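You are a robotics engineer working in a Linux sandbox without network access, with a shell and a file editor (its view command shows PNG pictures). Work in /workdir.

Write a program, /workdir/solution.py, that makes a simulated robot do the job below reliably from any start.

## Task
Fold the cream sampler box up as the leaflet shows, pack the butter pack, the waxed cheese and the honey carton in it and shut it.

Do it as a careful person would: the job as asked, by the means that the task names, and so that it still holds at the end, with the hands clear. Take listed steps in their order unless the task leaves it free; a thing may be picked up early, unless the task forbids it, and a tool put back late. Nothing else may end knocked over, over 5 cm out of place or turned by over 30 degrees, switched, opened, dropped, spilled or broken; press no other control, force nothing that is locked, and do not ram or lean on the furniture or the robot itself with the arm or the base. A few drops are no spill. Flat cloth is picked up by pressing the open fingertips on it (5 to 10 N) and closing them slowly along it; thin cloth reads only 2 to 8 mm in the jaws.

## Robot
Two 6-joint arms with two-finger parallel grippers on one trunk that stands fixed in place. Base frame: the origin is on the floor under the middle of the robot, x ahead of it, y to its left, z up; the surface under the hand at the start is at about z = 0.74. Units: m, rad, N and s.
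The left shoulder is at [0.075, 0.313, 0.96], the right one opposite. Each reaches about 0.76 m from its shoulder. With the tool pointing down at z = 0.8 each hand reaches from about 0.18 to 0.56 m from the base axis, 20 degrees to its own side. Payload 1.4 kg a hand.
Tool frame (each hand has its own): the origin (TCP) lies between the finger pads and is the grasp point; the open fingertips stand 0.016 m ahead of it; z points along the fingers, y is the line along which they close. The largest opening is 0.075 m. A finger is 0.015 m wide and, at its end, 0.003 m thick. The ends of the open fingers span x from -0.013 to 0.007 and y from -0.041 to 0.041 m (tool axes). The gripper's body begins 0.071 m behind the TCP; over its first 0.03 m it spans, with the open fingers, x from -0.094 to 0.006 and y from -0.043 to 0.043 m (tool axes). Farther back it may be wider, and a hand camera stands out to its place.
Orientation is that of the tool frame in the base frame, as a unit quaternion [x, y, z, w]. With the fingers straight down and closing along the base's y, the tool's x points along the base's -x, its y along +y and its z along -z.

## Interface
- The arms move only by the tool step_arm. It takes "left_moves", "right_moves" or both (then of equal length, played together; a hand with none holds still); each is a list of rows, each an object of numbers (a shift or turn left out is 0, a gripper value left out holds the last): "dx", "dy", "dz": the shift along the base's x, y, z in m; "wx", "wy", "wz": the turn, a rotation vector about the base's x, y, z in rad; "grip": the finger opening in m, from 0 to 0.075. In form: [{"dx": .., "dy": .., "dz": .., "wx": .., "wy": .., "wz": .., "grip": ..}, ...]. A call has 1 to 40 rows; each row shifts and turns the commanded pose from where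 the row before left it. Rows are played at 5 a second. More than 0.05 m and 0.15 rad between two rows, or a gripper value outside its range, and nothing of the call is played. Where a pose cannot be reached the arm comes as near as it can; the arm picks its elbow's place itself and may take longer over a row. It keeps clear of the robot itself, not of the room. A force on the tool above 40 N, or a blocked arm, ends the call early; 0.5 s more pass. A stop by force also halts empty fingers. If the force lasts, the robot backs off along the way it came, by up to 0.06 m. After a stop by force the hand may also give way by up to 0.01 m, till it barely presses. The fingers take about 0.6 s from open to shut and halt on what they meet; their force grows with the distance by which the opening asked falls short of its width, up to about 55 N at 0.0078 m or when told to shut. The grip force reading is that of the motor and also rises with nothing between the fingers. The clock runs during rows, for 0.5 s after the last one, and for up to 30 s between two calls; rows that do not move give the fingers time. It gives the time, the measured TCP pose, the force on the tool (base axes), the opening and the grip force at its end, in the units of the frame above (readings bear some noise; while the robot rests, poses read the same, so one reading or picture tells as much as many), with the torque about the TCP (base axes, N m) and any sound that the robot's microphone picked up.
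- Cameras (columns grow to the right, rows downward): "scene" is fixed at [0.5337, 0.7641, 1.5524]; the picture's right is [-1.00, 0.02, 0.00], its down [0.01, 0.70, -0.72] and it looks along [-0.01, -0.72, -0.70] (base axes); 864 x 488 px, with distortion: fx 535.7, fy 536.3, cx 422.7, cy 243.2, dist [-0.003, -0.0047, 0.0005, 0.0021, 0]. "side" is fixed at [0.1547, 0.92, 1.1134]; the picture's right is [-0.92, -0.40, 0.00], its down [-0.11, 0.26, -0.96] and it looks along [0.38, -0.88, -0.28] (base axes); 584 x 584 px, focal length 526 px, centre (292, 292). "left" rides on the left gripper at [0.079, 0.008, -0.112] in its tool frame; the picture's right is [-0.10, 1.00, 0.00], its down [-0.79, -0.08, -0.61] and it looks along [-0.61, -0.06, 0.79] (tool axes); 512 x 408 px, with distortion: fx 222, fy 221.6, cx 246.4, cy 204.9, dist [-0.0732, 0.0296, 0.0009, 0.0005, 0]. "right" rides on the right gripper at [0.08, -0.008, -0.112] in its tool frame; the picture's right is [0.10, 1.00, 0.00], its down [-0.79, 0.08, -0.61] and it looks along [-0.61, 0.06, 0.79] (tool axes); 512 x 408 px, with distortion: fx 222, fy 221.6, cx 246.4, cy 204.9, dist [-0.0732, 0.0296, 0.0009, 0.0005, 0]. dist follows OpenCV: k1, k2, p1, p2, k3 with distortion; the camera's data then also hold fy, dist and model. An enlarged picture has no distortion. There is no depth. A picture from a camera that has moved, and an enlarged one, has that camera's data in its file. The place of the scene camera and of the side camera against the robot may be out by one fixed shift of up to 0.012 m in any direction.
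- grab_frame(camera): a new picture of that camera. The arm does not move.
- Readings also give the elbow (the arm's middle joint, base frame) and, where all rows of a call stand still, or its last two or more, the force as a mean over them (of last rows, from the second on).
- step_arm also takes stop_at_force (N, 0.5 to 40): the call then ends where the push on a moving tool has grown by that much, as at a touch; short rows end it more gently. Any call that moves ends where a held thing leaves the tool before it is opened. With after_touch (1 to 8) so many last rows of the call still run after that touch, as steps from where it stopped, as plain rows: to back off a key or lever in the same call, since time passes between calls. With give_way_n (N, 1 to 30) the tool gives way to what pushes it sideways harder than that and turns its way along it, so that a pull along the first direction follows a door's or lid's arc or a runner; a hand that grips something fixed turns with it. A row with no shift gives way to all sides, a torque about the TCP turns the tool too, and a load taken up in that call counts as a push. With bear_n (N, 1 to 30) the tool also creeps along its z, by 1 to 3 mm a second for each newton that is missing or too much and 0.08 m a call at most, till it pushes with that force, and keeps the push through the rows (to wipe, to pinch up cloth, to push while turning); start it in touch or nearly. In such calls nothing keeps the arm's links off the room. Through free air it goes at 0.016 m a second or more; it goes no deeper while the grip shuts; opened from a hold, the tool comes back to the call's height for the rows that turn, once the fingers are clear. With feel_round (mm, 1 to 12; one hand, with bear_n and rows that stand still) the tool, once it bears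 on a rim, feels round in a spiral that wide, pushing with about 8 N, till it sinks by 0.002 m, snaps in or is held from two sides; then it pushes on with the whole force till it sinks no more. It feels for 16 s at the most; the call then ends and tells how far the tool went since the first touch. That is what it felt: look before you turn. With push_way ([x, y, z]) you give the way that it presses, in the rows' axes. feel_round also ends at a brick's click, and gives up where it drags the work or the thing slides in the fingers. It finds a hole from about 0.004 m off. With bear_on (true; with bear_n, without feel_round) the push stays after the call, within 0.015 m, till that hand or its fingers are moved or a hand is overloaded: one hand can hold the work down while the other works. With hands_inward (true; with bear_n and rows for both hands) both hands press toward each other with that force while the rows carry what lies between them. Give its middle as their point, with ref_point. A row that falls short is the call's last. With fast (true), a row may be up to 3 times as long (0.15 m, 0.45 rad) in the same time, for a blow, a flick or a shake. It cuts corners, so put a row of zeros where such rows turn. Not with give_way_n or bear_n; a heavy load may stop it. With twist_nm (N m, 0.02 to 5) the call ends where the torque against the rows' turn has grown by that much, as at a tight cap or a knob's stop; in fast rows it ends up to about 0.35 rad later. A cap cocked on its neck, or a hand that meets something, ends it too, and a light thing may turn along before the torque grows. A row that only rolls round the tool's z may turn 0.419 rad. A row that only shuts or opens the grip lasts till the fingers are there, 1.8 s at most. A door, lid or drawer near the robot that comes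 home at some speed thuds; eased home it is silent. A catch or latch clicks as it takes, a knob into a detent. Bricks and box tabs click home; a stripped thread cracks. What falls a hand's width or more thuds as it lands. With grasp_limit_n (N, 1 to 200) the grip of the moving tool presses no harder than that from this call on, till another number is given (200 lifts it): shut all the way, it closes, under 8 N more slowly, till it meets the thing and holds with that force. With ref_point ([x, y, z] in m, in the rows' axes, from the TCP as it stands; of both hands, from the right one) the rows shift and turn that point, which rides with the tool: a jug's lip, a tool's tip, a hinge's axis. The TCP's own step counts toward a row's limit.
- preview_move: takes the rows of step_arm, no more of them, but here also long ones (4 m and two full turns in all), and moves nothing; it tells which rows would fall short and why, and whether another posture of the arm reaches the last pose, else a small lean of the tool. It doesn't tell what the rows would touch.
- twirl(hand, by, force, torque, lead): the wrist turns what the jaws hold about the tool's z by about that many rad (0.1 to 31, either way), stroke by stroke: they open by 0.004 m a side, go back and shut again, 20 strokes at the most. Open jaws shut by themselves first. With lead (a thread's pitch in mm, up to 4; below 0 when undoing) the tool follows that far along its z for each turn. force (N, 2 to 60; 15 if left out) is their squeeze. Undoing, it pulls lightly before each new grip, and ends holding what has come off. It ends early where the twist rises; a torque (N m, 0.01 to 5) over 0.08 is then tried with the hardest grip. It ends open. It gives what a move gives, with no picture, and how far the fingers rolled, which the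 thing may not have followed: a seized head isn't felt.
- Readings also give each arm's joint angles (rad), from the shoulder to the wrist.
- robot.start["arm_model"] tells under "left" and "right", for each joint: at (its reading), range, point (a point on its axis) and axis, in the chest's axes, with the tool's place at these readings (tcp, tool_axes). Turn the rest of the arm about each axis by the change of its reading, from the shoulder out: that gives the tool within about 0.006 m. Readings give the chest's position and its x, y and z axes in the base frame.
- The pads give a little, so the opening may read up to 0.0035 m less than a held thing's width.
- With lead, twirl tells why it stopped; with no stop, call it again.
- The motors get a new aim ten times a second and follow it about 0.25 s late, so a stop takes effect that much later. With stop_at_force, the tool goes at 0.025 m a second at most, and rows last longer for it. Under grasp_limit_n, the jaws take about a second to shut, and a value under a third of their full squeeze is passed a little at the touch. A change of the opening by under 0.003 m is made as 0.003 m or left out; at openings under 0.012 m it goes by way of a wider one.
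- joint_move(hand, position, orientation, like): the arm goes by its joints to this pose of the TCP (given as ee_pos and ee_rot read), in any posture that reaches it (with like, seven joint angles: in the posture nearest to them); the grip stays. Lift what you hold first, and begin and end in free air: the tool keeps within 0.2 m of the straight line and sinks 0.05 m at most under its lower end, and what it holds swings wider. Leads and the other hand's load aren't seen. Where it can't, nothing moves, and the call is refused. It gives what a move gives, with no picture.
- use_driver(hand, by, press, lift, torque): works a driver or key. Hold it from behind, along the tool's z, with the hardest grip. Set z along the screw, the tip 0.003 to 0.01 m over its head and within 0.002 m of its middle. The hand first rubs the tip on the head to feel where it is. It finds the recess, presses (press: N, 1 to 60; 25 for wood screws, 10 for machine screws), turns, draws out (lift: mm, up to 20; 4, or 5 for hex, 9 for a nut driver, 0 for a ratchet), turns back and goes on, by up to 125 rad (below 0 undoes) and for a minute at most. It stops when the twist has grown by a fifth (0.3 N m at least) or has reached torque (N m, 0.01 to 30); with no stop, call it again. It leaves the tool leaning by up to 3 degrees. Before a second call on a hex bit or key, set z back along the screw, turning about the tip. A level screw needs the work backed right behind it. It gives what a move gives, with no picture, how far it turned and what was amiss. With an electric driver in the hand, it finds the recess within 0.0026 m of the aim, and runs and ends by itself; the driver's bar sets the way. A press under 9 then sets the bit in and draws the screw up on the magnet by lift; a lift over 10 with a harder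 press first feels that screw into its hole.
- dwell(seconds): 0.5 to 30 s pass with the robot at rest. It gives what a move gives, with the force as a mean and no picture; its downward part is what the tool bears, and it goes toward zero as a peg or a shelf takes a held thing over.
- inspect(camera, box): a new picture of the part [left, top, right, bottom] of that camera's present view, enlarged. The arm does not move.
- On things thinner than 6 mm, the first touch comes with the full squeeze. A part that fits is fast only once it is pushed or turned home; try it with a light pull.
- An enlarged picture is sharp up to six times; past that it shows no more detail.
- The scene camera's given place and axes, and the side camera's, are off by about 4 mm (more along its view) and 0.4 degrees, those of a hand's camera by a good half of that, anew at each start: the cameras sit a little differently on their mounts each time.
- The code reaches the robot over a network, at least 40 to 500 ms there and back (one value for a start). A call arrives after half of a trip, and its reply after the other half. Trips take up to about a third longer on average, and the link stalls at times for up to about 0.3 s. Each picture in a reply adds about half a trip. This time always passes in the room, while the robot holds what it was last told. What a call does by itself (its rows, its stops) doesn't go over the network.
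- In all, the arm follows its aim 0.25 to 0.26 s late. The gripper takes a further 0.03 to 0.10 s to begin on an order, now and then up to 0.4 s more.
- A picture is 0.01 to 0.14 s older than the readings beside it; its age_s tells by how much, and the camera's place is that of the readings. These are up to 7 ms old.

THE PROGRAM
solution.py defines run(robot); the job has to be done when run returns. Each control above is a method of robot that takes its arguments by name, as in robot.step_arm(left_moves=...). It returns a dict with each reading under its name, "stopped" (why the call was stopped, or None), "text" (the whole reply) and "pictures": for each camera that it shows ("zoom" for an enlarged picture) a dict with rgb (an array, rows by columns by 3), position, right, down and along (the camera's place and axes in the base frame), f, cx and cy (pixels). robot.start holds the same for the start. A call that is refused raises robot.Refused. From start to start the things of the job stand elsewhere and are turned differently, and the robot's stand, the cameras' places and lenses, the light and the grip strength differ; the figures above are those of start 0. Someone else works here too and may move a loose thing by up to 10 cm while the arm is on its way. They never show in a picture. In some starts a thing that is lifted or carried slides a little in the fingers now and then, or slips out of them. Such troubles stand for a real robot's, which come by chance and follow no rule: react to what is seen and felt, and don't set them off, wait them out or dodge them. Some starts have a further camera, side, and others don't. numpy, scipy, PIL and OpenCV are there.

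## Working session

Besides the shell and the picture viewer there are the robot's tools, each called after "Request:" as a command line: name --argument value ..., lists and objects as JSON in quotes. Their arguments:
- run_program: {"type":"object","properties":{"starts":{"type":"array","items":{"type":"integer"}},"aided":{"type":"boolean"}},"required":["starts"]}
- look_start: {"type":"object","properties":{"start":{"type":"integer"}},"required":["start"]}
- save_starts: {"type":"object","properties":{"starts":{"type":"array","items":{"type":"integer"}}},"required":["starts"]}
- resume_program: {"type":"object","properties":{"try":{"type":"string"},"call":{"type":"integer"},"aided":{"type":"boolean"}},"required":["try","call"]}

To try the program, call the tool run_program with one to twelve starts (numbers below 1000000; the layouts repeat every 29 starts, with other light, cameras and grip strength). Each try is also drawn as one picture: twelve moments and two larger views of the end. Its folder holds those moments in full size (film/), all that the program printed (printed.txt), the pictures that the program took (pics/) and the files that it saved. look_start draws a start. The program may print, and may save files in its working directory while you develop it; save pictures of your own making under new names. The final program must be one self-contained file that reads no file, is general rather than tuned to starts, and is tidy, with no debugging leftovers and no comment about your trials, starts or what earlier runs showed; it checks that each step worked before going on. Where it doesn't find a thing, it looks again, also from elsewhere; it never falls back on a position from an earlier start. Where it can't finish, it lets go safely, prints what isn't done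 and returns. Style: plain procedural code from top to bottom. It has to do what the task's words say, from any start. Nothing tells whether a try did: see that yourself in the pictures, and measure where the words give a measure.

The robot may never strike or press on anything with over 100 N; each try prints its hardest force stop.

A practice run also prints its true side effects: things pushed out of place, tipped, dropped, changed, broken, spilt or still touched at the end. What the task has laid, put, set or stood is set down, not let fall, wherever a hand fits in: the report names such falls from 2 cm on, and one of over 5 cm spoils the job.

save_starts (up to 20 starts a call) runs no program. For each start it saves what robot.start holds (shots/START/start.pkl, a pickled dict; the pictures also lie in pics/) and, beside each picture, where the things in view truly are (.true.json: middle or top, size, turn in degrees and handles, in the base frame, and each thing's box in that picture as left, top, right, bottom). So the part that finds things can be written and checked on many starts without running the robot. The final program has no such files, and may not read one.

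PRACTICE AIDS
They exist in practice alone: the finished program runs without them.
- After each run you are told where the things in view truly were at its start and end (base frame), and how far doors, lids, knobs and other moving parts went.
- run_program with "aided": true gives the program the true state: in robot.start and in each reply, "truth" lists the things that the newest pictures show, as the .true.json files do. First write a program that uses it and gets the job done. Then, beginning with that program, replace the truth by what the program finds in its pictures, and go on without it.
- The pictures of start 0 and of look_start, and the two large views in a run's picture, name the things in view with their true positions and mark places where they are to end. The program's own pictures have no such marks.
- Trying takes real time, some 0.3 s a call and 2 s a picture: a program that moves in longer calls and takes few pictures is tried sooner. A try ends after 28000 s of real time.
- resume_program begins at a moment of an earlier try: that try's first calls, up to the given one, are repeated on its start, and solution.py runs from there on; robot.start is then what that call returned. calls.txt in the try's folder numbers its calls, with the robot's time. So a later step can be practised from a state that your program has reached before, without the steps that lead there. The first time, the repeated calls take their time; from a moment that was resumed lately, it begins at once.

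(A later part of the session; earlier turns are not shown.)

```bash
cd /workdir && cat v/parts/2_see.py
```

```text
# ---------------------------------------------------------------- the box as a chain of panels

def band(u0, v0, u1, v1):
    return [(u0, -v0), (u1, -v1), (u1, v1), (u0, v0)]


def mirrored(outline, along, side):
    return [(along * u, side * v) for u, v in outline]


def list_panels():
    """For each panel of the blank: its parent, a point of its crease, the way into it, and its outlines."""
    wall = [(-63, 101.5), (63, 101.5), (63, 152), (-63, 152)]
    ear = [(63, 104), (121.3, 104), (121.3, 139.5), (102, 150.1), (63, 150.1)]
    wing = [(124, 97.3), (125.7, 105), (131.8, 114.1), (140.9, 122.1), (155, 131.4), (170, 139.3), (215.8, 139.3),
            (231.8, 97.3)]
    tab = [(-171.5, 39), (-174.5, 40), (-174.5, 71), (-171.5, 72)]
    panels = {'floor': (None, ZERO, U, [band(-66.5, 101.5, 66.5, 101.5)]),
              'front wall': ('floor', -66.5 * U, -U, [band(-66.5, 101.5, -117.5, 101.5)]),
              'wall top': ('front wall', -117.5 * U, -U, [band(-117.5, 98.5, -124.3, 98.5)]),
              'inner wall': ('wall top', -124.3 * U, -U, [band(-124.3, 98.5, -171.5, 95.5), tab, mirrored(tab, 1, -1)]),
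              'back wall': ('floor', 66.5 * U, U, [band(66.5, 101, 117.8, 101)]),
              'lid': ('back wall', 117.8 * U, U, [band(117.8, 97.3, 240, 97.3)]),
              'flap': ('lid', 240 * U, U, [band(240, 92, 281.5, 80)])}
    for name, side in SIGN.items():
        panels[name + ' side'] = ('floor', side * 101.5 * V, side * V, [mirrored(wall, 1, side)])
        panels[name + ' front ear'] = (name + ' side', -63 * U, -U, [mirrored(ear, -1, side)])
        panels[name + ' back ear'] = (name + ' side', 63 * U, U, [mirrored(ear, 1, side)])
        panels[name + ' wing'] = ('lid', side * 97.3 * V, side * V, [mirrored(wing, 1, side)])
    return panels


def list_rim():
    """Points along all outlines in the middle of the card, with their outward directions, panels and outlines."""
    rim = []
    outlines = [(number, np.c_[outline, np.full(len(outline), 1.5)])
                for number, panel in enumerate(PANELS.values()) for outline in panel[3]]
    for piece, (number, corners) in enumerate(outlines):
        for first, second in zip(corners, np.roll(corners, -1, 0)):
            length = np.linalg.norm(second - first)
            outward = np.cross(second - first, UP) / length
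            outward *= np.sign(outward @ (first - corners.mean(0)))
            count = max(int(length / 4), 1)
            rim += [(first + (second - first) * (i + 0.5) / count, outward, number, piece) for i in range(count)]
    points, outward, panel, piece = map(np.array, zip(*rim))
    return Record(points=points, outward=outward, panel=panel, piece=piece, outlines=outlines)


PANELS = list_panels()
CREASES = list(PANELS)[1:]
RIM = list_rim()


def place_panels(box, creases):
    """Turn and shift of each panel in the room; and for each crease a point, its axis and the panels it carries."""
    turns, shifts, hinges = {'floor': yaw(box[2])}, {'floor': np.r_[box[:2], 0]}, {}
    for number, name in enumerate(CREASES, 1):
        parent, point, inward, _ = PANELS[name]
        point, axis = point + 1.5 * UP, np.cross(inward, UP)
        fold = rotation(axis * np.radians(creases[name]))
        turns[name] = turns[parent] @ fold
        shifts[name] = shifts[parent] + turns[parent] @ (point - fold @ point)
        hinges[name] = (turns[parent] @ point + shifts[parent], turns[parent] @ axis, [])
        while name != 'floor':
            hinges[name][2].append(number)
            name = PANELS[name][0]
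    return np.array(list(turns.values())), np.array(list(shifts.values())), hinges


def panel_corners(box, creases):
    turns, shifts, _ = place_panels(box, creases)
    return [corners @ turns[number].T + shifts[number] for number, corners in RIM.outlines]


def box_height():
    return max(40, np.vstack(panel_corners(S.box, S.creases))[:, 2].max())


# ---------------------------------------------------------------- pictures of the hand cameras

APEX = np.array([4.7, 0, 15])
CELL = 3
PLAN_ORIGIN = np.array([0, -630])
PLAN = np.dstack([*np.meshgrid(np.arange(0, 930, CELL), np.arange(-630, 630, CELL)), np.zeros((420, 310))])


def picture(hand):
    """A picture without distortion, its colours scaled by those of the red table, and how the camera sits."""
    shot = S.robot.grab_frame(camera=hand)['pictures'][hand]
    lens = np.array([[shot['f'], 0, shot['cx']], [0, shot.get('fy', shot['f']), shot['cy']], [0, 0, 1]])
    even = np.array([[shot['f'], 0, shot['cx']], [0, shot['f'], shot['cy']], [0, 0, 1]])
    image = cv2.undistort(shot['rgb'], lens, np.array(shot.get('dist', np.zeros(5)), float), None, even)
    red, green, blue = cv2.split(cv2.GaussianBlur(image.astype(np.float32), (0, 0), 0.8) + 1)
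    warm, pale = green / red, blue / green
    reddish = (warm > 0.42) & (warm < 0.68) & (pale > 0.74) & (red > 35)
    if reddish.sum() > 5000:
        S.tint[hand] = (0.56 / np.median(warm[reddish]), 0.875 / np.median(pale[reddish]), np.median(red[reddish]))
    warm, pale, bright = warm * S.tint[hand][0], pale * S.tint[hand][1], red / S.tint[hand][2]
    eye, axes = camera_place(shot)
    turn = axes @ S.mount[hand][1].T
    view = Record(hand=hand, angles=motor_angles(hand, (eye - turn @ S.mount[hand][0], turn)),
                  focal=shot['f'], centre=even[:2, 2], mount=S.mount[hand],
                  green=cv2.GaussianBlur(image[..., 1].astype(np.float32), (0, 0), 0.6),
                  warm=warm, pale=pale, bright=bright,
                  table=(warm > 0.42) & (warm < 0.66) & (pale > 0.76) & (bright > 0.25),
                  card=(warm > 0.76) & (pale > 0.68) & (bright > 0.85))
    view.eye, view.axes = camera_pose(view, S.errors[hand])
    view.apex = find_apex(view)
    return view


def camera_pose(view, errors):
    tcp, turn, _ = tool_pose(view.hand, view.angles, errors)
    return tcp + turn @ (view.mount[0] + errors[18:21]), turn @ rotation(errors[21:24]) @ view.mount[1]


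def look(hand, eye, target, roll=0):
    """Take a picture with the fingertips at `eye` and `target` well in view."""
    back = eye - target
    level = np.linalg.norm(back[:2]) + 1e-6
    turn = lean(np.r_[back[:2], 0] / level, np.degrees(np.arctan2(level, back[2])), yaw(roll) @ DOWN)
    travel(hand, way(eye, turn @ rotation(V * np.radians(9)), 0))
    move(hand, 2 * WAIT)
    return picture(hand)


def project(view, points):
    local = (points - view.eye) @ view.axes
    return view.focal * local[..., :2] / np.maximum(local[..., 2:], 5) + view.centre


def on_level(view, pixels, height=0):
    rays = np.c_[(pixels - view.centre) / view.focal, np.ones(len(pixels))] @ view.axes.T
    return view.eye + rays * (height - view.eye[2]) / np.minimum(rays[:, 2:], -1e-3)


def sample(image, pixels):
    pixels = pixels.astype(np.float32)
    return cv2.remap(image.astype(np.float32), pixels[..., 0], pixels[..., 1], cv2.INTER_LINEAR)


def find_apex(view):
    """The pixel where the shut fingers end, or None where the background hides it."""
    left, top = np.int32(view.focal * apex_direction(view, IDEAL) + view.centre) - (11, 11)
    window = np.s_[top:top + 26, left:left + 23]
    rows, columns = np.nonzero((view.warm[window] > 0.72) & (view.bright[window] < 0.8))
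    if len(rows) < 10 or rows.min() == 0 or np.ptp(columns[rows < rows.min() + 4]) > 9:
        return None
    return np.array([left + columns[rows < rows.min() + 4].mean(), top + rows.min()])


def apex_direction(view, errors):
    local = (APEX - view.mount[0] - errors[18:21]) @ rotation(errors[21:24]) @ view.mount[1]
    return local[:2] / local[2]


def evidence(view):
    """1 where card is seen against the table, -1 where the table itself is seen, and 0 elsewhere."""
    table = cv2.morphologyEx(view.table.astype(np.uint8), cv2.MORPH_OPEN, np.ones((5, 5)))
    inside = np.zeros_like(table)
    if table.any():
        cv2.fillConvexPoly(inside, cv2.convexHull(cv2.findNonZero(table)), 1)
    ahead = on_level(view, np.indices(table.shape)[::-1].reshape(2, -1).T)[:, 0].reshape(table.shape)
    return (view.card & (inside > 0) & (ahead > S.near) & (ahead < S.far)).astype(np.float32) - view.table


def shadow(eye, box, creases):
    """The part of the plan of the table that the box hides from a camera."""
    hidden = np.zeros(PLAN.shape[:2], np.uint8)
    for corners in panel_corners(box, creases):
        spots = eye[:2] + (corners[:, :2] - eye[:2]) * eye[2] / np.maximum(eye[2] - corners[:, 2:], 20)
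        cv2.fillConvexPoly(hidden, np.int32((spots - PLAN_ORIGIN) / CELL * 8), 1, shift=3)
    return hidden


def match_outline(view, plan, headings, scope):
    """For each heading, the place within `scope` of the last one where the box's outline fits best; best first."""
    matches, border = [], scope // CELL
    padded = np.pad(plan, border)
    for heading in headings:
        hidden = shadow(view.eye, np.r_[S.box[:2], heading], S.creases).astype(np.float32)
        pattern = hidden - 0.9 * cv2.GaussianBlur(hidden, (0, 0), 4)
        _, score, _, place = cv2.minMaxLoc(cv2.matchTemplate(padded, pattern, cv2.TM_CCORR))
        matches.append((score, np.r_[S.box[:2] + (np.array(place) - border) * CELL, heading]))
    return [box for _, box in sorted(matches, key=lambda match: -match[0])]


def match_creases(view, plan, loose):
    """Set each loose crease to the angle, near the expected one, that best explains what is hidden."""
    expected = dict(S.creases)
    for name in 2 * list(loose):
        S.creases[name] = max(np.r_[expected[name], 0:125:5], key=lambda angle: (
            plan[shadow(view.eye, S.box, {**S.creases, name: angle}) > 0].sum() - 0.6 * abs(angle - expected[name])))


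def outline_in_picture(view, turns, shifts):
    """The rim points that stand out against the background: panels, places, pixels and outward directions."""
    turn = turns[RIM.panel]
    points = np.einsum('nij,nj->ni', turn, RIM.points) + shifts[RIM.panel]
    outward = np.einsum('nij,nj->ni', turn, RIM.outward)
    face = turn[:, :, 2] * np.sign(np.sum(turn[:, :, 2] * (view.eye - points), 1))[:, None]
    ahead = (points - view.eye) @ view.axes[:, 2] > 40
    covered = np.zeros(view.green.shape, np.uint8)
    faces = project(view, np.array([points + 1.5 * face, points - 1.5 * face]))
    for piece in range(len(RIM.outlines)):
        corners = faces[:, ahead & (RIM.piece == piece)].reshape(-1, 2)
        if len(corners) > 4:
            cv2.fillConvexPoly(covered, cv2.convexHull(np.int32(corners * 8)), 1, shift=3)
    outer = face * np.where(np.sum(outward * (view.eye - points), 1) > 0, -1, 1)[:, None]
    points = points + 1.5 * outer
    pixels = project(view, points)
    along = project(view, points + np.cross(outward, face)) - pixels
    length = np.linalg.norm(along, axis=1) + 1e-9
    normal = along[:, ::-1] * [1, -1] / length[:, None]
    normal *= np.sign(np.sum(normal * (project(view, points + outward + outer) - pixels), 1))[:, None]
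    free = sample(covered, np.array([pixels + 2.5 * normal, pixels + 4 * normal])).max(0) == 0
    keep = ahead & free & (pixels > 3).all(1) & (pixels < np.array(covered.shape[::-1]) - 4).all(1)
    return RIM.panel[keep], points[keep], pixels[keep], normal[keep], np.minimum(length[keep], 1)


def find_edges(view, pixels, normal, scope):
    """How far along each normal the nearest step from card to table lies, and whether there is one."""
    steps = np.arange(-scope - 3, scope + 4)
    line = pixels[:, None] + normal[:, None] * steps[:, None]
    green = sample(view.green, line)
    fall = green[:, 1:-3] - green[:, 3:-1]
    before, peak, after = fall[:, :-2], fall[:, 1:-1], fall[:, 2:]
    edge = ((sample(view.table, line)[:, 6:] > 0.5) & (sample(view.card, line)[:, :-6] > 0.5)
            & (peak >= np.maximum(before, after)) & (peak > 12))
    offset = steps[3:-3] + 0.25 + 0.5 * (before - after) / np.minimum(before - 2 * peak + after, -1e-3)
    nearest = np.arange(len(pixels)), np.argmin(np.where(edge, abs(steps[3:-3]), 1e3), 1)
    return np.where(edge[nearest], offset[nearest], 0), edge[nearest]


def fit_outline(view, seen, box, creases, spread, scopes):
    """Fit the camera's pose, the box's place and its creases to the edges in a picture, each within its spread."""
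    change, fitted = np.zeros(9 + len(CREASES)), Record(**vars(view))
    for scope in scopes:
        fitted.eye, fitted.axes = view.eye + change[:3], rotation(change[3:6]) @ view.axes
        fitted.box = box + change[6:9]
        fitted.creases = {name: creases[name] + more for name, more in zip(CREASES, change[9:])}
        turns, shifts, hinges = place_panels(fitted.box, fitted.creases)
        panel, points, pixels, normal, length = outline_in_picture(fitted, turns, shifts)
        if len(points) < 20:
            return Record(share=0, count=0)
        offset, found = find_edges(view, pixels, normal, scope)
        depth = (points - fitted.eye) @ fitted.axes[:, 2:]
        slope = np.c_[normal * view.focal, -np.sum(normal * (pixels - view.centre), 1)] / depth @ fitted.axes.T
        hinged = [(np.r_[fitted.box[:2], 0], UP, range(len(PANELS)))] + [hinges[name] for name in CREASES]
        jacobian = np.c_[-slope, np.cross(slope, points - fitted.eye), slope[:, :2], np.radians(np.array(
            [np.cross(points - point, slope) @ axis * np.isin(panel, moved) for point, axis, moved in hinged]).T)]
        noise = max(scope / 3, 1)
        weight = found * length / (noise ** 2 + offset ** 2)
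        fitted.information = jacobian.T @ (jacobian * weight[:, None])
        change = change + np.linalg.solve(fitted.information + np.diag(spread ** -2.0),
                                          jacobian.T @ (weight * offset) - change / spread ** 2)
    telling = (abs(sample(seen, np.array([pixels - 3 * normal, pixels + 3 * normal]))) > 0.5).all(0)
    fitted.count = np.sum(found & (abs(offset) < 1.5))
    fitted.share = fitted.count / max(np.sum(telling | found), 1)
    return fitted


def locate_blank(view, headings, scope):
    """The camera's pose against the flat blank, found with the arm's errors still unknown; or None."""
    seen = evidence(view)
    spread = np.r_[[12] * 3, [0.06] * 3, [1e-4] * (3 + len(CREASES))]
    boxes = match_outline(view, sample(seen, project(view, PLAN)), headings, scope)[:5] if scope else [S.box]
    fits = [fit_outline(view, seen, box, S.creases, spread, (40, 40, 30, 30, 20, 20, 12, 12, 8, 6, 4, 3, 3, 3))
            for box in boxes]
    best = max(fits, key=lambda fit: fit.count)
    return best if best.share > 0.85 and best.count > 60 else None


def locate_box(view, loose=()):
    """Take the box's place and its creases from a picture; tell whether it was found."""
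    seen = evidence(view)
    plan = sample(seen, project(view, PLAN))
    before = S.box, dict(S.creases)
    S.box = match_outline(view, plan, S.box[2] + np.arange(-36, 37, 4), 130)[0]
    match_creases(view, plan, loose)
    sprung = [name for name in CREASES if S.creases[name] > 8 and name not in ('wall top', 'inner wall')]
    spread = np.r_[[0.7] * 3, [0.002] * 3, 10, 10, 4,
                   [12 if name in loose else 4.5 if name in sprung else 0.5 for name in CREASES]]
    fit = fit_outline(view, seen, S.box, S.creases, spread, (12, 12, 8, 8, 6, 4, 3, 3, 3))
    found = fit.share > 0.7 and fit.count > 50
    S.box, S.creases = (fit.box, fit.creases) if found else before
    return found


# ---------------------------------------------------------------- the things to be packed

def block(length, breadth):
    return np.array([(x * length / 2, y * breadth / 2, z) for x in (-1, 1) for y in (-1, 1) for z in (0, 32)])


WHEEL = np.array([radius * swing(U, V, angle) + z * UP for angle in range(0, 360, 15)
                  for radius, z in ((24, 0), (27.5, 8), (27.5, 24), (24, 32))])
# Shape, the width that is gripped, the turn that leaves it alike, the grip force, and its ratio of green to red.
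ITEMS = {'butter pack': Record(shape=block(80, 46), width=46, period=180, force=12, warm=(0.8, 1.2)),
         'waxed cheese': Record(shape=WHEEL, width=55, period=15, force=12, warm=(0, 0.4)),
         'honey carton': Record(shape=block(54, 54), width=54, period=90, force=20, warm=(0.5, 0.86))}


def item_corners(name, place):
    return ITEMS[name].shape @ yaw(place[2]).T + np.r_[place[:2], 0]


def coloured(view, name):
    """The pixels that are as red, or as yellow, as a thing."""
    return (view.warm < 0.4 if name == 'waxed cheese' else (view.warm > 0.42) & (view.pale < 0.68)) & (view.bright > 0.3)


def item_patches(view, name):
    """Outlines, in pixels, of the patches on the table that have a thing's colour and about its size."""
    low, high = ITEMS[name].warm
    _, patches, sizes, _ = cv2.connectedComponentsWithStats(coloured(view, name).astype(np.uint8))
    for number in np.flatnonzero(sizes[1:, cv2.CC_STAT_AREA] > 80) + 1:
        outline = cv2.convexHull(cv2.findNonZero(np.uint8(patches == number)))[:, 0].astype(float)
        ground = on_level(view, outline, 32)
        middle = (ground.min(0) + ground.max(0)) / 2
        tone, area = np.percentile(view.warm[patches == number], 80), cv2.contourArea(np.float32(ground[:, :2]))
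        if S.near < middle[0] < 750 and abs(middle[1]) < 620 and low < tone < high and 1200 < area < 9000:
            yield outline, middle


def locate_item(view, name):
    """Place and heading of a thing that is wholly in view, and by how much its shape misses; or None."""
    directions = np.array([swing(U, V, angle)[:2] for angle in range(0, 360, 15)]).T
    fits = []
    for outline, middle in item_patches(view, name):
        extent = (outline @ directions).max(0) + 0.2
        scale = np.linalg.norm(middle - view.eye) / view.focal
        for heading in range(0, ITEMS[name].period, 45):
            fit = least_squares(lambda place: scale * (
                (project(view, item_corners(name, place)) @ directions).max(0) - extent), np.r_[middle[:2], heading])
            fits.append((fit.x, np.sqrt(np.mean(fit.fun ** 2))))
    return min((fit for fit in fits if fit[1] < 3), key=lambda fit: fit[1], default=None)
```

```bash
cd /workdir && cat v/parts/3_prepare.py
```

```text
# ---------------------------------------------------------------- learning the arms and the table

MIDDLE = 53 * U
ASIDE = {'left': 390, 'right': 335}
# Places of the left fingertips, and the hand's roll, for pictures of the flat blank; the right hand mirrors them.
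FIRST_LOOKS = [((310, 80, 280), 0), ((340, 260, 210), 0), ((400, 140, 190), -75), ((310, 150, 160), 35)]
SECOND_LOOKS = [((340, -20, 90), 0), ((350, 170, 130), 0), ((330, 90, 120), -125), ((420, 130, 110), -20)]


def find_blank():
    """Look for the flat blank all over the table, with either hand."""
    for hand, eye, target in (('left', (310, 80, 280), (410, 0, 0)), ('right', (310, -80, 280), (410, 0, 0)),
                              ('left', (300, 150, 300), (480, 100, 0)), ('right', (300, -150, 300), (480, -100, 0))):
        stand_by(OTHER[hand])
        S.box = np.array([450.0, 0, 0])
        fit = locate_blank(look(hand, np.array(eye), np.array(target)), range(0, 360, 6), 330)
        if fit and fit.count > 120:
            S.box = fit.box
            return
    raise Trouble('the flat box is not to be seen')


def calibrate(rounds):
    """Fit both arms' errors, and the blank's place in each round, to the camera poses seen; give each one's miss."""
    play_of_joints = np.diag(np.r_[[0.6] * 3, [0.002] * 3] ** -2)
    sightings = []
    for number, fits in enumerate(rounds):
        for fit in fits:
            edges = 3 * fit.information[:6, :6] + 1e-6 * np.eye(6)
            weight = np.linalg.cholesky(np.linalg.inv(np.linalg.inv(edges) + np.linalg.inv(play_of_joints))).T
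            sightings.append((number, fit, weight))

    def misses(values):
        errors, boxes = dict(zip(HANDS, USUAL + values[:48].reshape(2, 24) * SPREAD)), values[48:].reshape(-1, 3)
        rows = []
        for number, fit, weight in sightings:
            eye, axes = camera_pose(fit, errors[fit.hand])
            back = yaw(fit.box[2] - boxes[number, 2])
            eye = back @ (eye - np.r_[boxes[number, :2], 0]) + np.r_[fit.box[:2], 0]
            rows.append(weight @ np.r_[eye - fit.eye, rotation_vector(back @ axes @ fit.axes.T)])
        ends = [fit.focal * apex_direction(fit, errors[fit.hand]) + fit.centre - fit.apex
                for _, fit, _ in sightings if fit.apex is not None]
        return np.r_[np.ravel(rows), np.ravel(ends) / 2, values[:48]]

    start = np.r_[np.ravel([(S.errors[hand] - USUAL) / SPREAD for hand in HANDS]),
                  np.ravel([fits[0].box for fits in rounds])]
    result = least_squares(misses, start, method='lm', ftol=1e-4)
    S.errors = dict(zip(HANDS, USUAL + result.x[:48].reshape(2, 24) * SPREAD))
    S.box = result.x[-3:]
    return np.linalg.norm(result.fun[:6 * len(sightings)].reshape(-1, 6), axis=1)


def learn_arms(looks):
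    """Picture the flat blank from several poses of each hand, and learn from that how the arms truly stand."""
    fits = []
    for hand, some in (('left', looks[:2]), ('right', looks), ('left', looks[2:])):
        stand_by(OTHER[hand])
        for eye, roll in some:
            target = np.clip(to_room(MIDDLE), (300, -80, 0), (450, 80, 0))
            view = look(hand, np.array(eye) * (1, SIGN[hand], 1), target, SIGN[hand] * roll)
            fit = locate_blank(view, (), 0) or locate_blank(view, S.box[2] + np.arange(-24, 25, 6), 130)
            fits += [fit] if fit else []
    if min(sum(fit.hand == hand for fit in fits) for hand in HANDS) < 3:
        raise Trouble('the flat box is not seen well enough')
    errors = S.errors
    if calibrate(S.rounds + [fits]).max() > 7:
        S.errors = errors
        raise Trouble('the pictures of the flat box do not agree')
    S.rounds.append(fits)
    for hand in HANDS:
        aim_at_motors(hand, S.aim[hand].angles, 0)


def map_table():
    """Find where the table is, how near its edge comes and where the room on it ends."""
    views = [look_aside(hand) for hand in HANDS] + S.rounds[0]
    S.free = np.zeros(PLAN.shape[:2], np.uint8)
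    for view in views:
        view.eye, view.axes = camera_pose(view, S.errors[view.hand])
        S.free |= (sample(view.table, project(view, PLAN)) > 0.9) & (np.linalg.norm(PLAN - view.eye, axis=2) < 700)
    S.free = cv2.morphologyEx(S.free, cv2.MORPH_OPEN, np.ones((5, 5)))
    ahead = PLAN[0, :, 0]
    S.near = ahead[np.argmax(S.free.sum(0) > 60)]
    for name in ITEMS:
        places = [place for place in (locate_item(view, name) for view in views) if place]
        S.items[name] = min(places, key=lambda place: place[1])[0] if places else search_item(name)
        cv2.circle(S.free, np.int32((S.items[name][:2] - PLAN_ORIGIN) / CELL), 75 // CELL, 1, -1)
    S.free |= cv2.dilate(shadow(1e5 * UP, S.box, S.creases), np.ones((9, 9)))
    blocked = (S.free[abs(PLAN[:, 0, 1]) < 250] == 0).sum(0) > 12
    S.far = ahead[np.argmax((blocked & (ahead > 550)) | (ahead > 850))]


def survey():
    find_blank()
    learn_arms(FIRST_LOOKS)
    map_table()


# ---------------------------------------------------------------- handling the things

def look_aside(hand, side=320):
    stand_by(OTHER[hand])
    return look(hand, np.array([300, SIGN[hand] * min(side, 380), 290]), np.array([400, SIGN[hand] * side, 0]))


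def search_item(name):
    """Look over the table from one place after another until a thing is found."""
    for side in (320, 150, 450, 0):
        for hand in HANDS:
            place = locate_item(look_aside(hand, side), name)
            if place:
                return place[0]
    raise Trouble(f'the {name} is not to be seen')


def hand_for(place):
    return min(HANDS, key=lambda hand: np.linalg.norm(place[:2] - S.arm[hand].points[0, :2]))


def watch_item(name):
    """Find a thing anew from just above it; give the hand that is over it."""
    for _ in range(3):
        hand, target = hand_for(S.items[name]), np.r_[S.items[name][:2], 0]
        stand_by(OTHER[hand])
        eye = np.r_[np.clip(target[0], 280, 440), SIGN[hand] * max(SIGN[hand] * target[1], 0), box_height() + 100]
        place = locate_item(look(hand, eye, target), name)
        moved = not place or np.linalg.norm(place[0][:2] - target[:2]) > 25
        S.items[name] = place[0] if place else search_item(name)
        if not moved:
            return hand
    raise Trouble(f'the {name} is not seen clearly')


def grip_cost(hand, name, heading):
    """How ill a heading of the hand suits a thing: the reach it lacks, and how near a finger comes to others."""
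    middle = np.r_[S.items[name][:2], 0]
    cost = out_of_reach(hand, middle + 10 * UP, yaw(heading) @ DOWN) + abs(heading) / 30
    for neighbour in ITEMS.keys() - {name}:
        outline = cv2.convexHull(np.float32(item_corners(neighbour, S.items[neighbour])[:, :2]))
        for side in (-42, 42):
            finger = middle + yaw(heading) @ (5, side, 0)
            cost += 3 * max(0, 14 + cv2.pointPolygonTest(outline, tuple(finger[:2]), True))
    return cost


def grip_headings(name):
    period = ITEMS[name].period
    return [heading for heading in wrap(S.items[name][2], period) + period * np.arange(-10, 11) if abs(heading) < 150]


def pick_up(hand, name, heading):
    """Grip a thing with the hand at a heading; give the hand's true turn."""
    item, point = ITEMS[name], np.r_[S.items[name][:2], 10]
    travel(hand, way(point + 55 * UP, yaw(heading) @ DOWN, 75))
    move(hand, [way(point)] + WAIT, step=12)
    turn = tool_pose(hand, S.aim[hand].angles, S.errors[hand])[1]
    move(hand, [way(turn=turn, grip=0)] + 5 * WAIT, grasp_limit_n=item.force)
    if abs(width(hand) - item.width) > 6:
        raise Trouble(f'the {name} is not in the fingers')
    S.carrying = True
    return turn


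def put_down(hand, name):
    """Open the fingers off a thing that stands where the hand is, and rise."""
    if abs(width(hand) - ITEMS[name].width) > 6:
        raise Trouble(f'the {name} has slipped out')
    S.carrying, aim = False, S.aim[hand]
    point = aim.tcp + aim.turn @ TIP
    move(hand, [way(grip=min(width(hand) + 16, 75))] + 3 * WAIT + [way(point + 70 * UP)], step=15, grasp_limit_n=200)
    S.items[name] = np.r_[point[:2], np.degrees(np.arctan2(-aim.turn[0, 1], aim.turn[1, 1]))]


def parking_place(name, hand):
    """The nearest spot beside the work that is bare table and clear of the other things."""
    room = cv2.distanceTransform(S.free, cv2.DIST_L2, 5) * CELL
    side, ahead = SIGN[hand] * PLAN[..., 1], PLAN[..., 0]
    cost = (np.maximum(side - ASIDE[hand] - 30, 4 * (ASIDE[hand] + 30 - side)) + 4 * np.maximum(0, 45 - room)
            + 0.1 * np.linalg.norm(PLAN[..., :2] - S.items[name][:2], axis=2) + np.maximum(0, abs(ahead - 385) - 95))
    for neighbour in ITEMS.keys() - {name}:
        cost += 3 * np.maximum(0, 115 - np.linalg.norm(PLAN[..., :2] - S.items[neighbour][:2], axis=2))
    return PLAN[np.unravel_index(cost.argmin(), cost.shape)]


def park(name):
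    """Set a thing down beside the work, square to the table."""
    hand = watch_item(name)
    heading = min(grip_headings(name), key=lambda angle: grip_cost(hand, name, angle))
    start, end = np.r_[S.items[name][:2], 10], parking_place(name, hand) + 10 * UP
    turn = pick_up(hand, name, heading)
    line = np.linspace(start, end, 20)[:, :2]
    crowded = any(np.linalg.norm(line - S.items[other][:2], axis=1).min() < 95 for other in ITEMS.keys() - {name})
    lift = (42 if crowded else 10) * UP
    move(hand, [way(start + lift), way(end + lift, yaw(-heading) @ turn)], step=20)
    move(hand, [way(end + 8 * UP), way(end, push=-UP)] + WAIT, step=6)
    put_down(hand, name)


def in_the_way(name):
    place = S.items[name]
    hand = hand_for(place)
    return (SIGN[hand] * place[1] < ASIDE[hand]
            or min(out_of_reach(hand, np.r_[place[:2], 10], yaw(angle) @ DOWN) for angle in grip_headings(name)) > 2)


def clear_table():
    """Move the things out of the room that folding and turning the box takes, the outermost first."""
    for name in sorted(ITEMS, key=lambda name: -abs(S.items[name][1])):
        if in_the_way(name):
            park(name)


# ---------------------------------------------------------------- moving the box

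def watch_box(hand, loose=(), target=MIDDLE, height=250):
    """Find the box, and the angles of its loose creases, from above; failing that, from other places."""
    for hand, side, rise in ((hand, 50, 0), (OTHER[hand], 70, 30), (hand, 170, 40), (OTHER[hand], 170, 40)):
        stand_by(OTHER[hand])
        middle = to_room(target)
        eye = np.array([np.clip(middle[0] - 20, 300, 370), middle[1] + SIGN[hand] * side, height + rise])
        view = look(hand, eye, middle)
        if locate_box(view, loose):
            return view
    raise Trouble('the box is not to be seen')


def lengthwise():
    """The box's place with the lid pointing away from the robot and the floor on the table."""
    return np.array([max(min(330, S.far - 320), S.near + 55, 275), 0, 0])


def drag_blank(shift, angle):
    """Press two fingertips on the flat blank, far apart and over the table, shift its middle and turn it about that."""
    middle, force = to_room(MIDDLE), 6
    card = cv2.morphologyEx(shadow(1e5 * UP, S.box, S.creases), cv2.MORPH_CLOSE, np.ones((3, 3)))
    spots = PLAN[cv2.erode(card, np.ones((11, 11))) > 0]

    def carried(points, part):
        return middle + part * shift + (points - middle) @ yaw(part * angle).T + 3 * UP

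    strokes = {}
    for hand in HANDS:
        cost = np.linalg.norm(carried(spots, 0.5) - carried(middle, 0.5) - SIGN[hand] * 165 * V, axis=1)
        for place in (carried(spots, 0), carried(spots, 1)):
            cost += 5 * np.maximum(0, max(S.near + 20, 260) - place[:, 0])
            cost += 2 * np.maximum(0, np.linalg.norm((place - S.arm[hand].points[0])[:, :2], axis=1) - 470)
        spot = spots[cost.argmin()]
        strokes[hand] = []
        for part in np.linspace(0, 1, 9):
            ahead = carried(spot, part + 0.01) - carried(spot, part)
            strokes[hand].append(way(carried(spot, part), push=force * (0.6 * ahead / np.linalg.norm(ahead) - UP)))
        travel(hand, way(carried(spot, 0) + 15 * UP, lean(SIGN[hand] * V, 10, DOWN), 0))
    move('left', *([way(strokes[hand][0].point, push=-force * UP)] for hand in HANDS), step=5)
    move('left', *(strokes[hand] + 2 * WAIT for hand in HANDS), step=14)
    move('left', *([way(push=-force * UP), way(push=ZERO), way(strokes[hand][-1].point + 50 * UP)] for hand in HANDS))
    S.box = np.r_[(middle + shift - yaw(S.box[2] + angle) @ MIDDLE)[:2], S.box[2] + angle]


def square_blank():
    """Slide the flat blank, stroke by stroke, until it lies lengthwise before the robot."""
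    for _ in range(12):
        watch_box('left')
        shift, angle = np.r_[lengthwise()[:2], 0] + MIDDLE - to_room(MIDDLE), -wrap(S.box[2])
        if np.linalg.norm(shift) < 12 and abs(angle) < 4:
            return
        drag_blank(shift, np.clip(angle, -55, 55) if np.linalg.norm(shift) < 70 or abs(angle) < 25 else 0)
    raise Trouble('the flat box does not come to its place')
```

```bash
cd /workdir && cat v/parts/4_fold.py
```

```text
def carry_box(goal):
    """Take the box by its right wall, and slide it round to a place and heading."""
    start, spot = S.box, np.array([-25, -103, 26])
    stand_by('left')
    travel('right', at(spot + 40 * UP, DOWN, 50))
    move('right', [at(spot)], step=15)
    pinch('right', 'right wall')
    angle, path = wrap(goal[2] - start[2]), []
    for part in np.linspace(0, 1, 13):
        # The lid must have swung clear of what stands beyond it before the box moves away from the robot.
        ahead = part ** 3 if goal[0] > start[0] else 1 - (1 - part) ** 3
        S.box = start + (ahead * (goal[0] - start[0]), part * (goal[1] - start[1]), part * angle)
        path.append(at(spot, DOWN))
    move('right', path + 2 * WAIT + [at(grip=36)] + 2 * WAIT + [at(spot + 60 * UP)])


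def turn_box(goal):
    for _ in range(4):
        watch_box('right')
        if np.linalg.norm(S.box[:2] - goal[:2]) < 18 and abs(wrap(S.box[2] - goal[2])) < 6:
            return
        carry_box(goal)
    raise Trouble('the box does not come to its place')


# ---------------------------------------------------------------- folding the tray

CROSSWISE = np.array([360.0, -50, 90])
FRONT = np.array([-66.5, 0, 1.5])
BEFORE_FRONT = -130 * U


def expect(hand, angles, tolerance, target=MIDDLE):
    """Look whether creases have come to rest at about these angles."""
    S.creases.update(angles)
    watch_box(hand, angles, target)
    for name, angle in angles.items():
        if abs(S.creases[name] - angle) > tolerance:
            raise Trouble(f'the {name} stands at {S.creases[name]:.0f} degrees')


def pinch(hand, name, least=1, most=5):
    move(hand, [way(grip=0)] + 3 * WAIT)
    if not least < width(hand) < most:
        raise Trouble(f'the {name} is not in the fingers')


def hold_down(hand, point, toward, tilt, force):
    """Pin the card to the table with the shut fingertips, the hand leaning out of the other one's way."""
    stand_by(OTHER[hand])
    travel(hand, at(point + 15 * UP, lean(toward, tilt, across(toward)), 0))
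    move(hand, [at(point + 3 * UP, push=-3 * UP), at(push=-force * UP)], step=6, ramp=6)


def prise_up(hand, edge, out, length, top):
    """Start a crease: set one fingertip against the panel's edge, pin the card with the other, and roll the hand."""
    level = across(out)
    stand_by(OTHER[hand])
    travel(hand, at(edge + 9 * out + 12 * UP, lean(out, 7, level), 75, finger=out))
    move(hand, [at(edge + 9 * out, push=-2 * UP, finger=out), at(edge - 2 * out, push=-1.5 * out - 2 * UP, finger=out)]
         + WAIT, step=5)
    pin = (fingertip(hand) - 75 * out) * (1, 1, 0) + 3 * UP
    move(hand, [at(pin, lean(out, 5, level), push=-21 * UP, finger=-out)], ramp=5)
    move(hand, [at(pin, grip=65, finger=-out)] + 2 * WAIT, grasp_limit_n=14)
    path = []
    for angle in top * np.linspace(0, 1, 11) ** 1.7:
        span = 75 * out + length * (swing(out, UP, angle) - out) - 3 * UP
        slope = np.degrees(np.arctan2(span[2], span @ out))
        path.append(at(pin, lean(out, -slope, level), np.linalg.norm(span) - 10, finger=-out))
    move(hand, path)
    move(hand, [at(pin, grip=75, finger=-out)] + WAIT + [at(push=ZERO), at(pin + 15 * out + 60 * UP, finger=-out)],
         ramp=7, grasp_limit_n=200)


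def slip_under(hand, hinge, out, radius):
    travel(hand, at(hinge + (radius + 35) * out + 20 * UP, lean(out, 45, across(out)), 0))
    move(hand, [at(hinge + (radius + 30) * out + 4 * UP), at(hinge + radius * out + 4 * UP, push=-out)], step=8)


def sweep(hand, hinge, out, radius, top, most):
    """Carry a panel over from behind, pushing the harder the more it lags, until an angle or a force is reached."""
    def behind(angle, force):
        return at(hinge + radius * swing(out, UP, angle), push=force * swing(UP, -out, angle - 10))

    reached, force = 10, 3
    for _ in range(20):
        goal = min(reached + 22, top)
        move(hand, [behind(goal, force)] + WAIT, step=7)
        arm = fingertip(hand) - hinge
        reached = np.degrees(np.arctan2(max(arm[2], 0), arm @ out))
        force = max(force + 0.2 * radius * np.radians(goal - reached), 0)
        if reached > top - 3 or force > most:
            break
    move(hand, 10 * WAIT)
    move(hand, [behind(angle, 0) for angle in np.linspace(reached, 60, 6)] + [at(hinge + 65 * out + 65 * UP)], ramp=6)


def fold_side(hand):
    """Fold a side wall far past upright, and farther if need be, until it springs back to just short of upright."""
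    name, out = hand + ' side', SIGN[hand] * V
    watch_box(OTHER[hand], [name])
    if S.creases[name] < 14:
        prise_up(hand, 152.5 * out, out, 51, 50)
        expect(OTHER[hand], {name: 22}, 11)
    for top in (144, 152):
        if S.creases[name] < 81:
            hold_down(OTHER[hand], -45 * out, -out, 22, 20)
            slip_under(hand, 101.5 * out + 1.5 * UP, out, 38)
            sweep(hand, 101.5 * out + 1.5 * UP, out, 38, top, 10)
            expect(hand, {name: 84}, 15)


def wall_axes(side, angle):
    """The foot of a side wall that stands at an angle, the way up along it and the way in from it."""
    out = SIGN[side] * V
    return 101.5 * out + 1.5 * UP, swing(out, UP, angle), swing(UP, -out, angle)


def twist_ear(hand, side, end, start, facing):
    """Pinch an ear from above and twist it in; the hand's camera faces along the ear or against it."""
    def on_ear(angle, wall=85, rise=0, grip=None):
        foot, up, inward = wall_axes(side, wall)
        along, fingers = swing(end, inward, angle), wall_axes(side, max(wall, 78))
        heading = facing * swing(end, fingers[2], angle)
        return at(foot + 63 * end + (33 + 5 * facing) * along + 27 * up + rise * fingers[1],
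                  np.c_[heading, np.cross(heading, fingers[1]), -fingers[1]], grip)

    wall = S.creases[side + ' side']
    travel(hand, on_ear(start, wall, 50, 50))
    move(hand, [on_ear(start, wall)], step=20)
    move(hand, [on_ear(start, grip=0)], step=4)
    pinch(hand, 'ear')
    move(hand, [on_ear(angle) for angle in np.linspace(start, 150, 13)] + 4 * WAIT)
    move(hand, [on_ear(angle) for angle in np.linspace(150, 85, 6)] + [at(grip=25)] + WAIT + [on_ear(85, rise=60)])


def fold_back_ear(hand):
    """Twist a back ear in, then squeeze it flat on its wall, so that it rests past square and clears the back wall."""
    name, out = hand + ' back ear', SIGN[hand] * V
    watch_box(OTHER[hand], [name])
    hold_down(OTHER[hand], -25 * U - 45 * out, -out, 22, 14)
    if S.creases[name] < 55:
        twist_ear(hand, hand, U, S.creases[name], -1)
    foot, up, inward = wall_axes(hand, 80)
    wall = foot + 21 * up + 30 * U
    astride = wall + 12 * inward
    travel(hand, at(astride + 70 * U, np.c_[-U, -SIGN[hand] * inward, -up], 48))
    move(hand, [at(astride)] + WAIT, step=12)
    move(hand, [at(wall + 2.5 * inward, grip=0)] + 8 * WAIT, step=3)
    squeezed = width(hand)
    move(hand, [at(astride + 4 * U, grip=48), at(astride + 30 * U + 50 * up)], step=8)
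    expect(hand, {name: 96}, 25)
    if squeezed < 5:
        raise Trouble(f'the {name} was not caught')


def fold_front_ear(side):
    """Twist a front ear in, to rest a little short of square, so that the front wall will take it along."""
    name = side + ' front ear'
    watch_box('left', [name])
    if S.creases[name] < 55:
        hold_down('left', 135 * U, U, 25, 14)
        twist_ear('right', side, -U, S.creases[name], -SIGN[side])
        expect('right', {name: 79}, 25)


def on_front(wall, inner, reach, outside=0):
    """A point on the inner wall, for the slopes of the front wall and of the inner wall."""
    return FRONT + 53 * swing(-U, UP, wall) + reach * swing(-U, UP, inner) + outside * swing(-U, UP, inner - 90)


def front_turn(angle):
    return lean(-U, angle, across(U))


def raise_front():
    """Pinch the inner wall, which stands a little off the table, and carry the front wall upright by it."""
    travel('right', at(FRONT - 125 * U + 30 * UP, front_turn(58), 40, finger=-U))
    move('right', [at(FRONT - 120 * U + 3 * UP, finger=-U), at(FRONT - 80 * U + 3 * UP, push=1.5 * U, finger=-U)], step=7)
    move('right', [at(on_front(0, 45, 28), front_turn(45), 0, ZERO)], step=6)
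    pinch('right', 'inner wall')

    def carried(angle, push):
        return at(on_front(angle, 45 + 0.68 * angle, 28), front_turn(45 - 0.68 * angle), push=push)

    S.creases.update({'front wall': 37, 'wall top': 30})
    move('right', [carried(angle, U - UP) for angle in range(10, 91, 10)] + 3 * WAIT)
    move('right', [carried(angle, ZERO) for angle in (75, 60, 50)] + [at(grip=30)] + WAIT + [at(on_front(50, 80, 75))])


def roll_inner_wall():
    """Push the inner wall over until it lies level, and open the fingers astride the front wall."""
    travel('right', at(on_front(45, 80, 75, 35), front_turn(30), 0))
    move('right', [at(on_front(45, 80, 40, 30))])
    move('right', [at(on_front(wall, inner, 40, 5), front_turn(np.interp(inner, (110, 170), (30, 0))),
                      push=force * swing(-U, UP, inner + 90))
                   for wall, inner, force in ((45, 80, 0), (60, 100, 1.5), (75, 118, 3), (90, 135, 4), (90, 135, 4),
                                              (90, 150, 5), (90, 165, 6), (90, 180, 6), (90, 180, 6))], step=8)
    S.creases.update({'front wall': 50, 'wall top': 50, 'inner wall': 50})
    move('right', [at(on_front(90, 180, 40, 5), grip=grip, finger=U) for grip in (15, 30, 45, 60, 60)])
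    press_inner_wall((0, 58, 8), (12, 54, 11), (25, 50, 13))


def regain_inner_wall():
    """Push a rolled wall that has sprung back upright with one finger, and bring the other down on the inner wall."""
    travel('right', at(on_front(25, 25, -10, 4), front_turn(35), 56, finger=-U))
    move('right', [at(on_front(angle, angle, -10, 2), push=angle / 25 * swing(UP, U, angle), finger=-U)
                   for angle in range(40, 91, 10)], step=8)
    move('right', [at(on_front(90, 90, -12, 2), front_turn(0), 48, 3 * U - 10 * UP, -U)] + WAIT)


def press_inner_wall(*stages):
    move('right', [at(FRONT + 53 * UP + 7 * U + 37 * swing(U, -UP, angle), grip=grip, push=-force * UP, finger=U)
                   for angle, grip, force in stages] + WAIT, step=5)


def seat_tabs():
    """Shut the fingers on both walls, then bear down while the pinch eases, so that the tabs drop into their slots."""
    press_inner_wall((35, 44, 13), (45, 38, 13), (55, 32, 12))
    press_inner_wall((65, 25, 10), (75, 18, 8))
    move('right', [at(FRONT + 4 * U + 16 * UP, grip=0, push=-5 * UP)])
    pinch('right', 'rolled wall', 5, 12)
    move('right', [at(push=-18 * UP)] + 2 * WAIT)
    for force in (30, 20, 14, 9, 5, 3):
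        move('right', 4 * WAIT, grasp_limit_n=force)
    move('right', [at(grip=30, push=ZERO)] + 2 * WAIT + [at(FRONT + 4 * U + 100 * UP)], ramp=8, grasp_limit_n=200)
    S.creases.update({'wall top': 70, 'inner wall': 90})


def click_tabs():
    travel('right', at(FRONT + 10 * U + 72 * UP, front_turn(0), 0))
    move('right', 2 * WAIT + [at(FRONT + 11 * U + 54 * UP, push=-4 * UP), at(push=-28 * UP)] + 2 * WAIT, step=6, ramp=2)
    move('right', [at(push=ZERO), at(FRONT + 10 * U + 100 * UP)], ramp=8)


def fold_front():
    """Raise the front wall, roll the inner wall over the ears and lock its tabs in the floor."""
    rolled = S.creases['inner wall'] > 30
    watch_box('right', ['front wall'], BEFORE_FRONT)
    if S.creases['front wall'] < 22:
        watch_box('left', ['wall top'])
    if S.creases['front wall'] + S.creases['wall top'] < 11:
        prise_up('right', -171.5 * U + 30 * V, -U, 54, 56)
        expect('left', {'wall top': 20}, 12)
    if S.creases['front wall'] < 78:
        hold_down('left', 5 * U + 32 * V, U, 33, 20)
        if S.creases['front wall'] < 22:
            raise_front()
        regain_inner_wall() if rolled else roll_inner_wall()
        seat_tabs()
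        expect('right', {'front wall': 89}, 11, BEFORE_FRONT)
    click_tabs()
    S.creases.update({name: 89 for name in CREASES if name.endswith(('side', 'front ear', 'top', 'inner wall'))})
    if S.heard.count('click') < 2:
        raise Trouble('the tabs have not clicked home')
```

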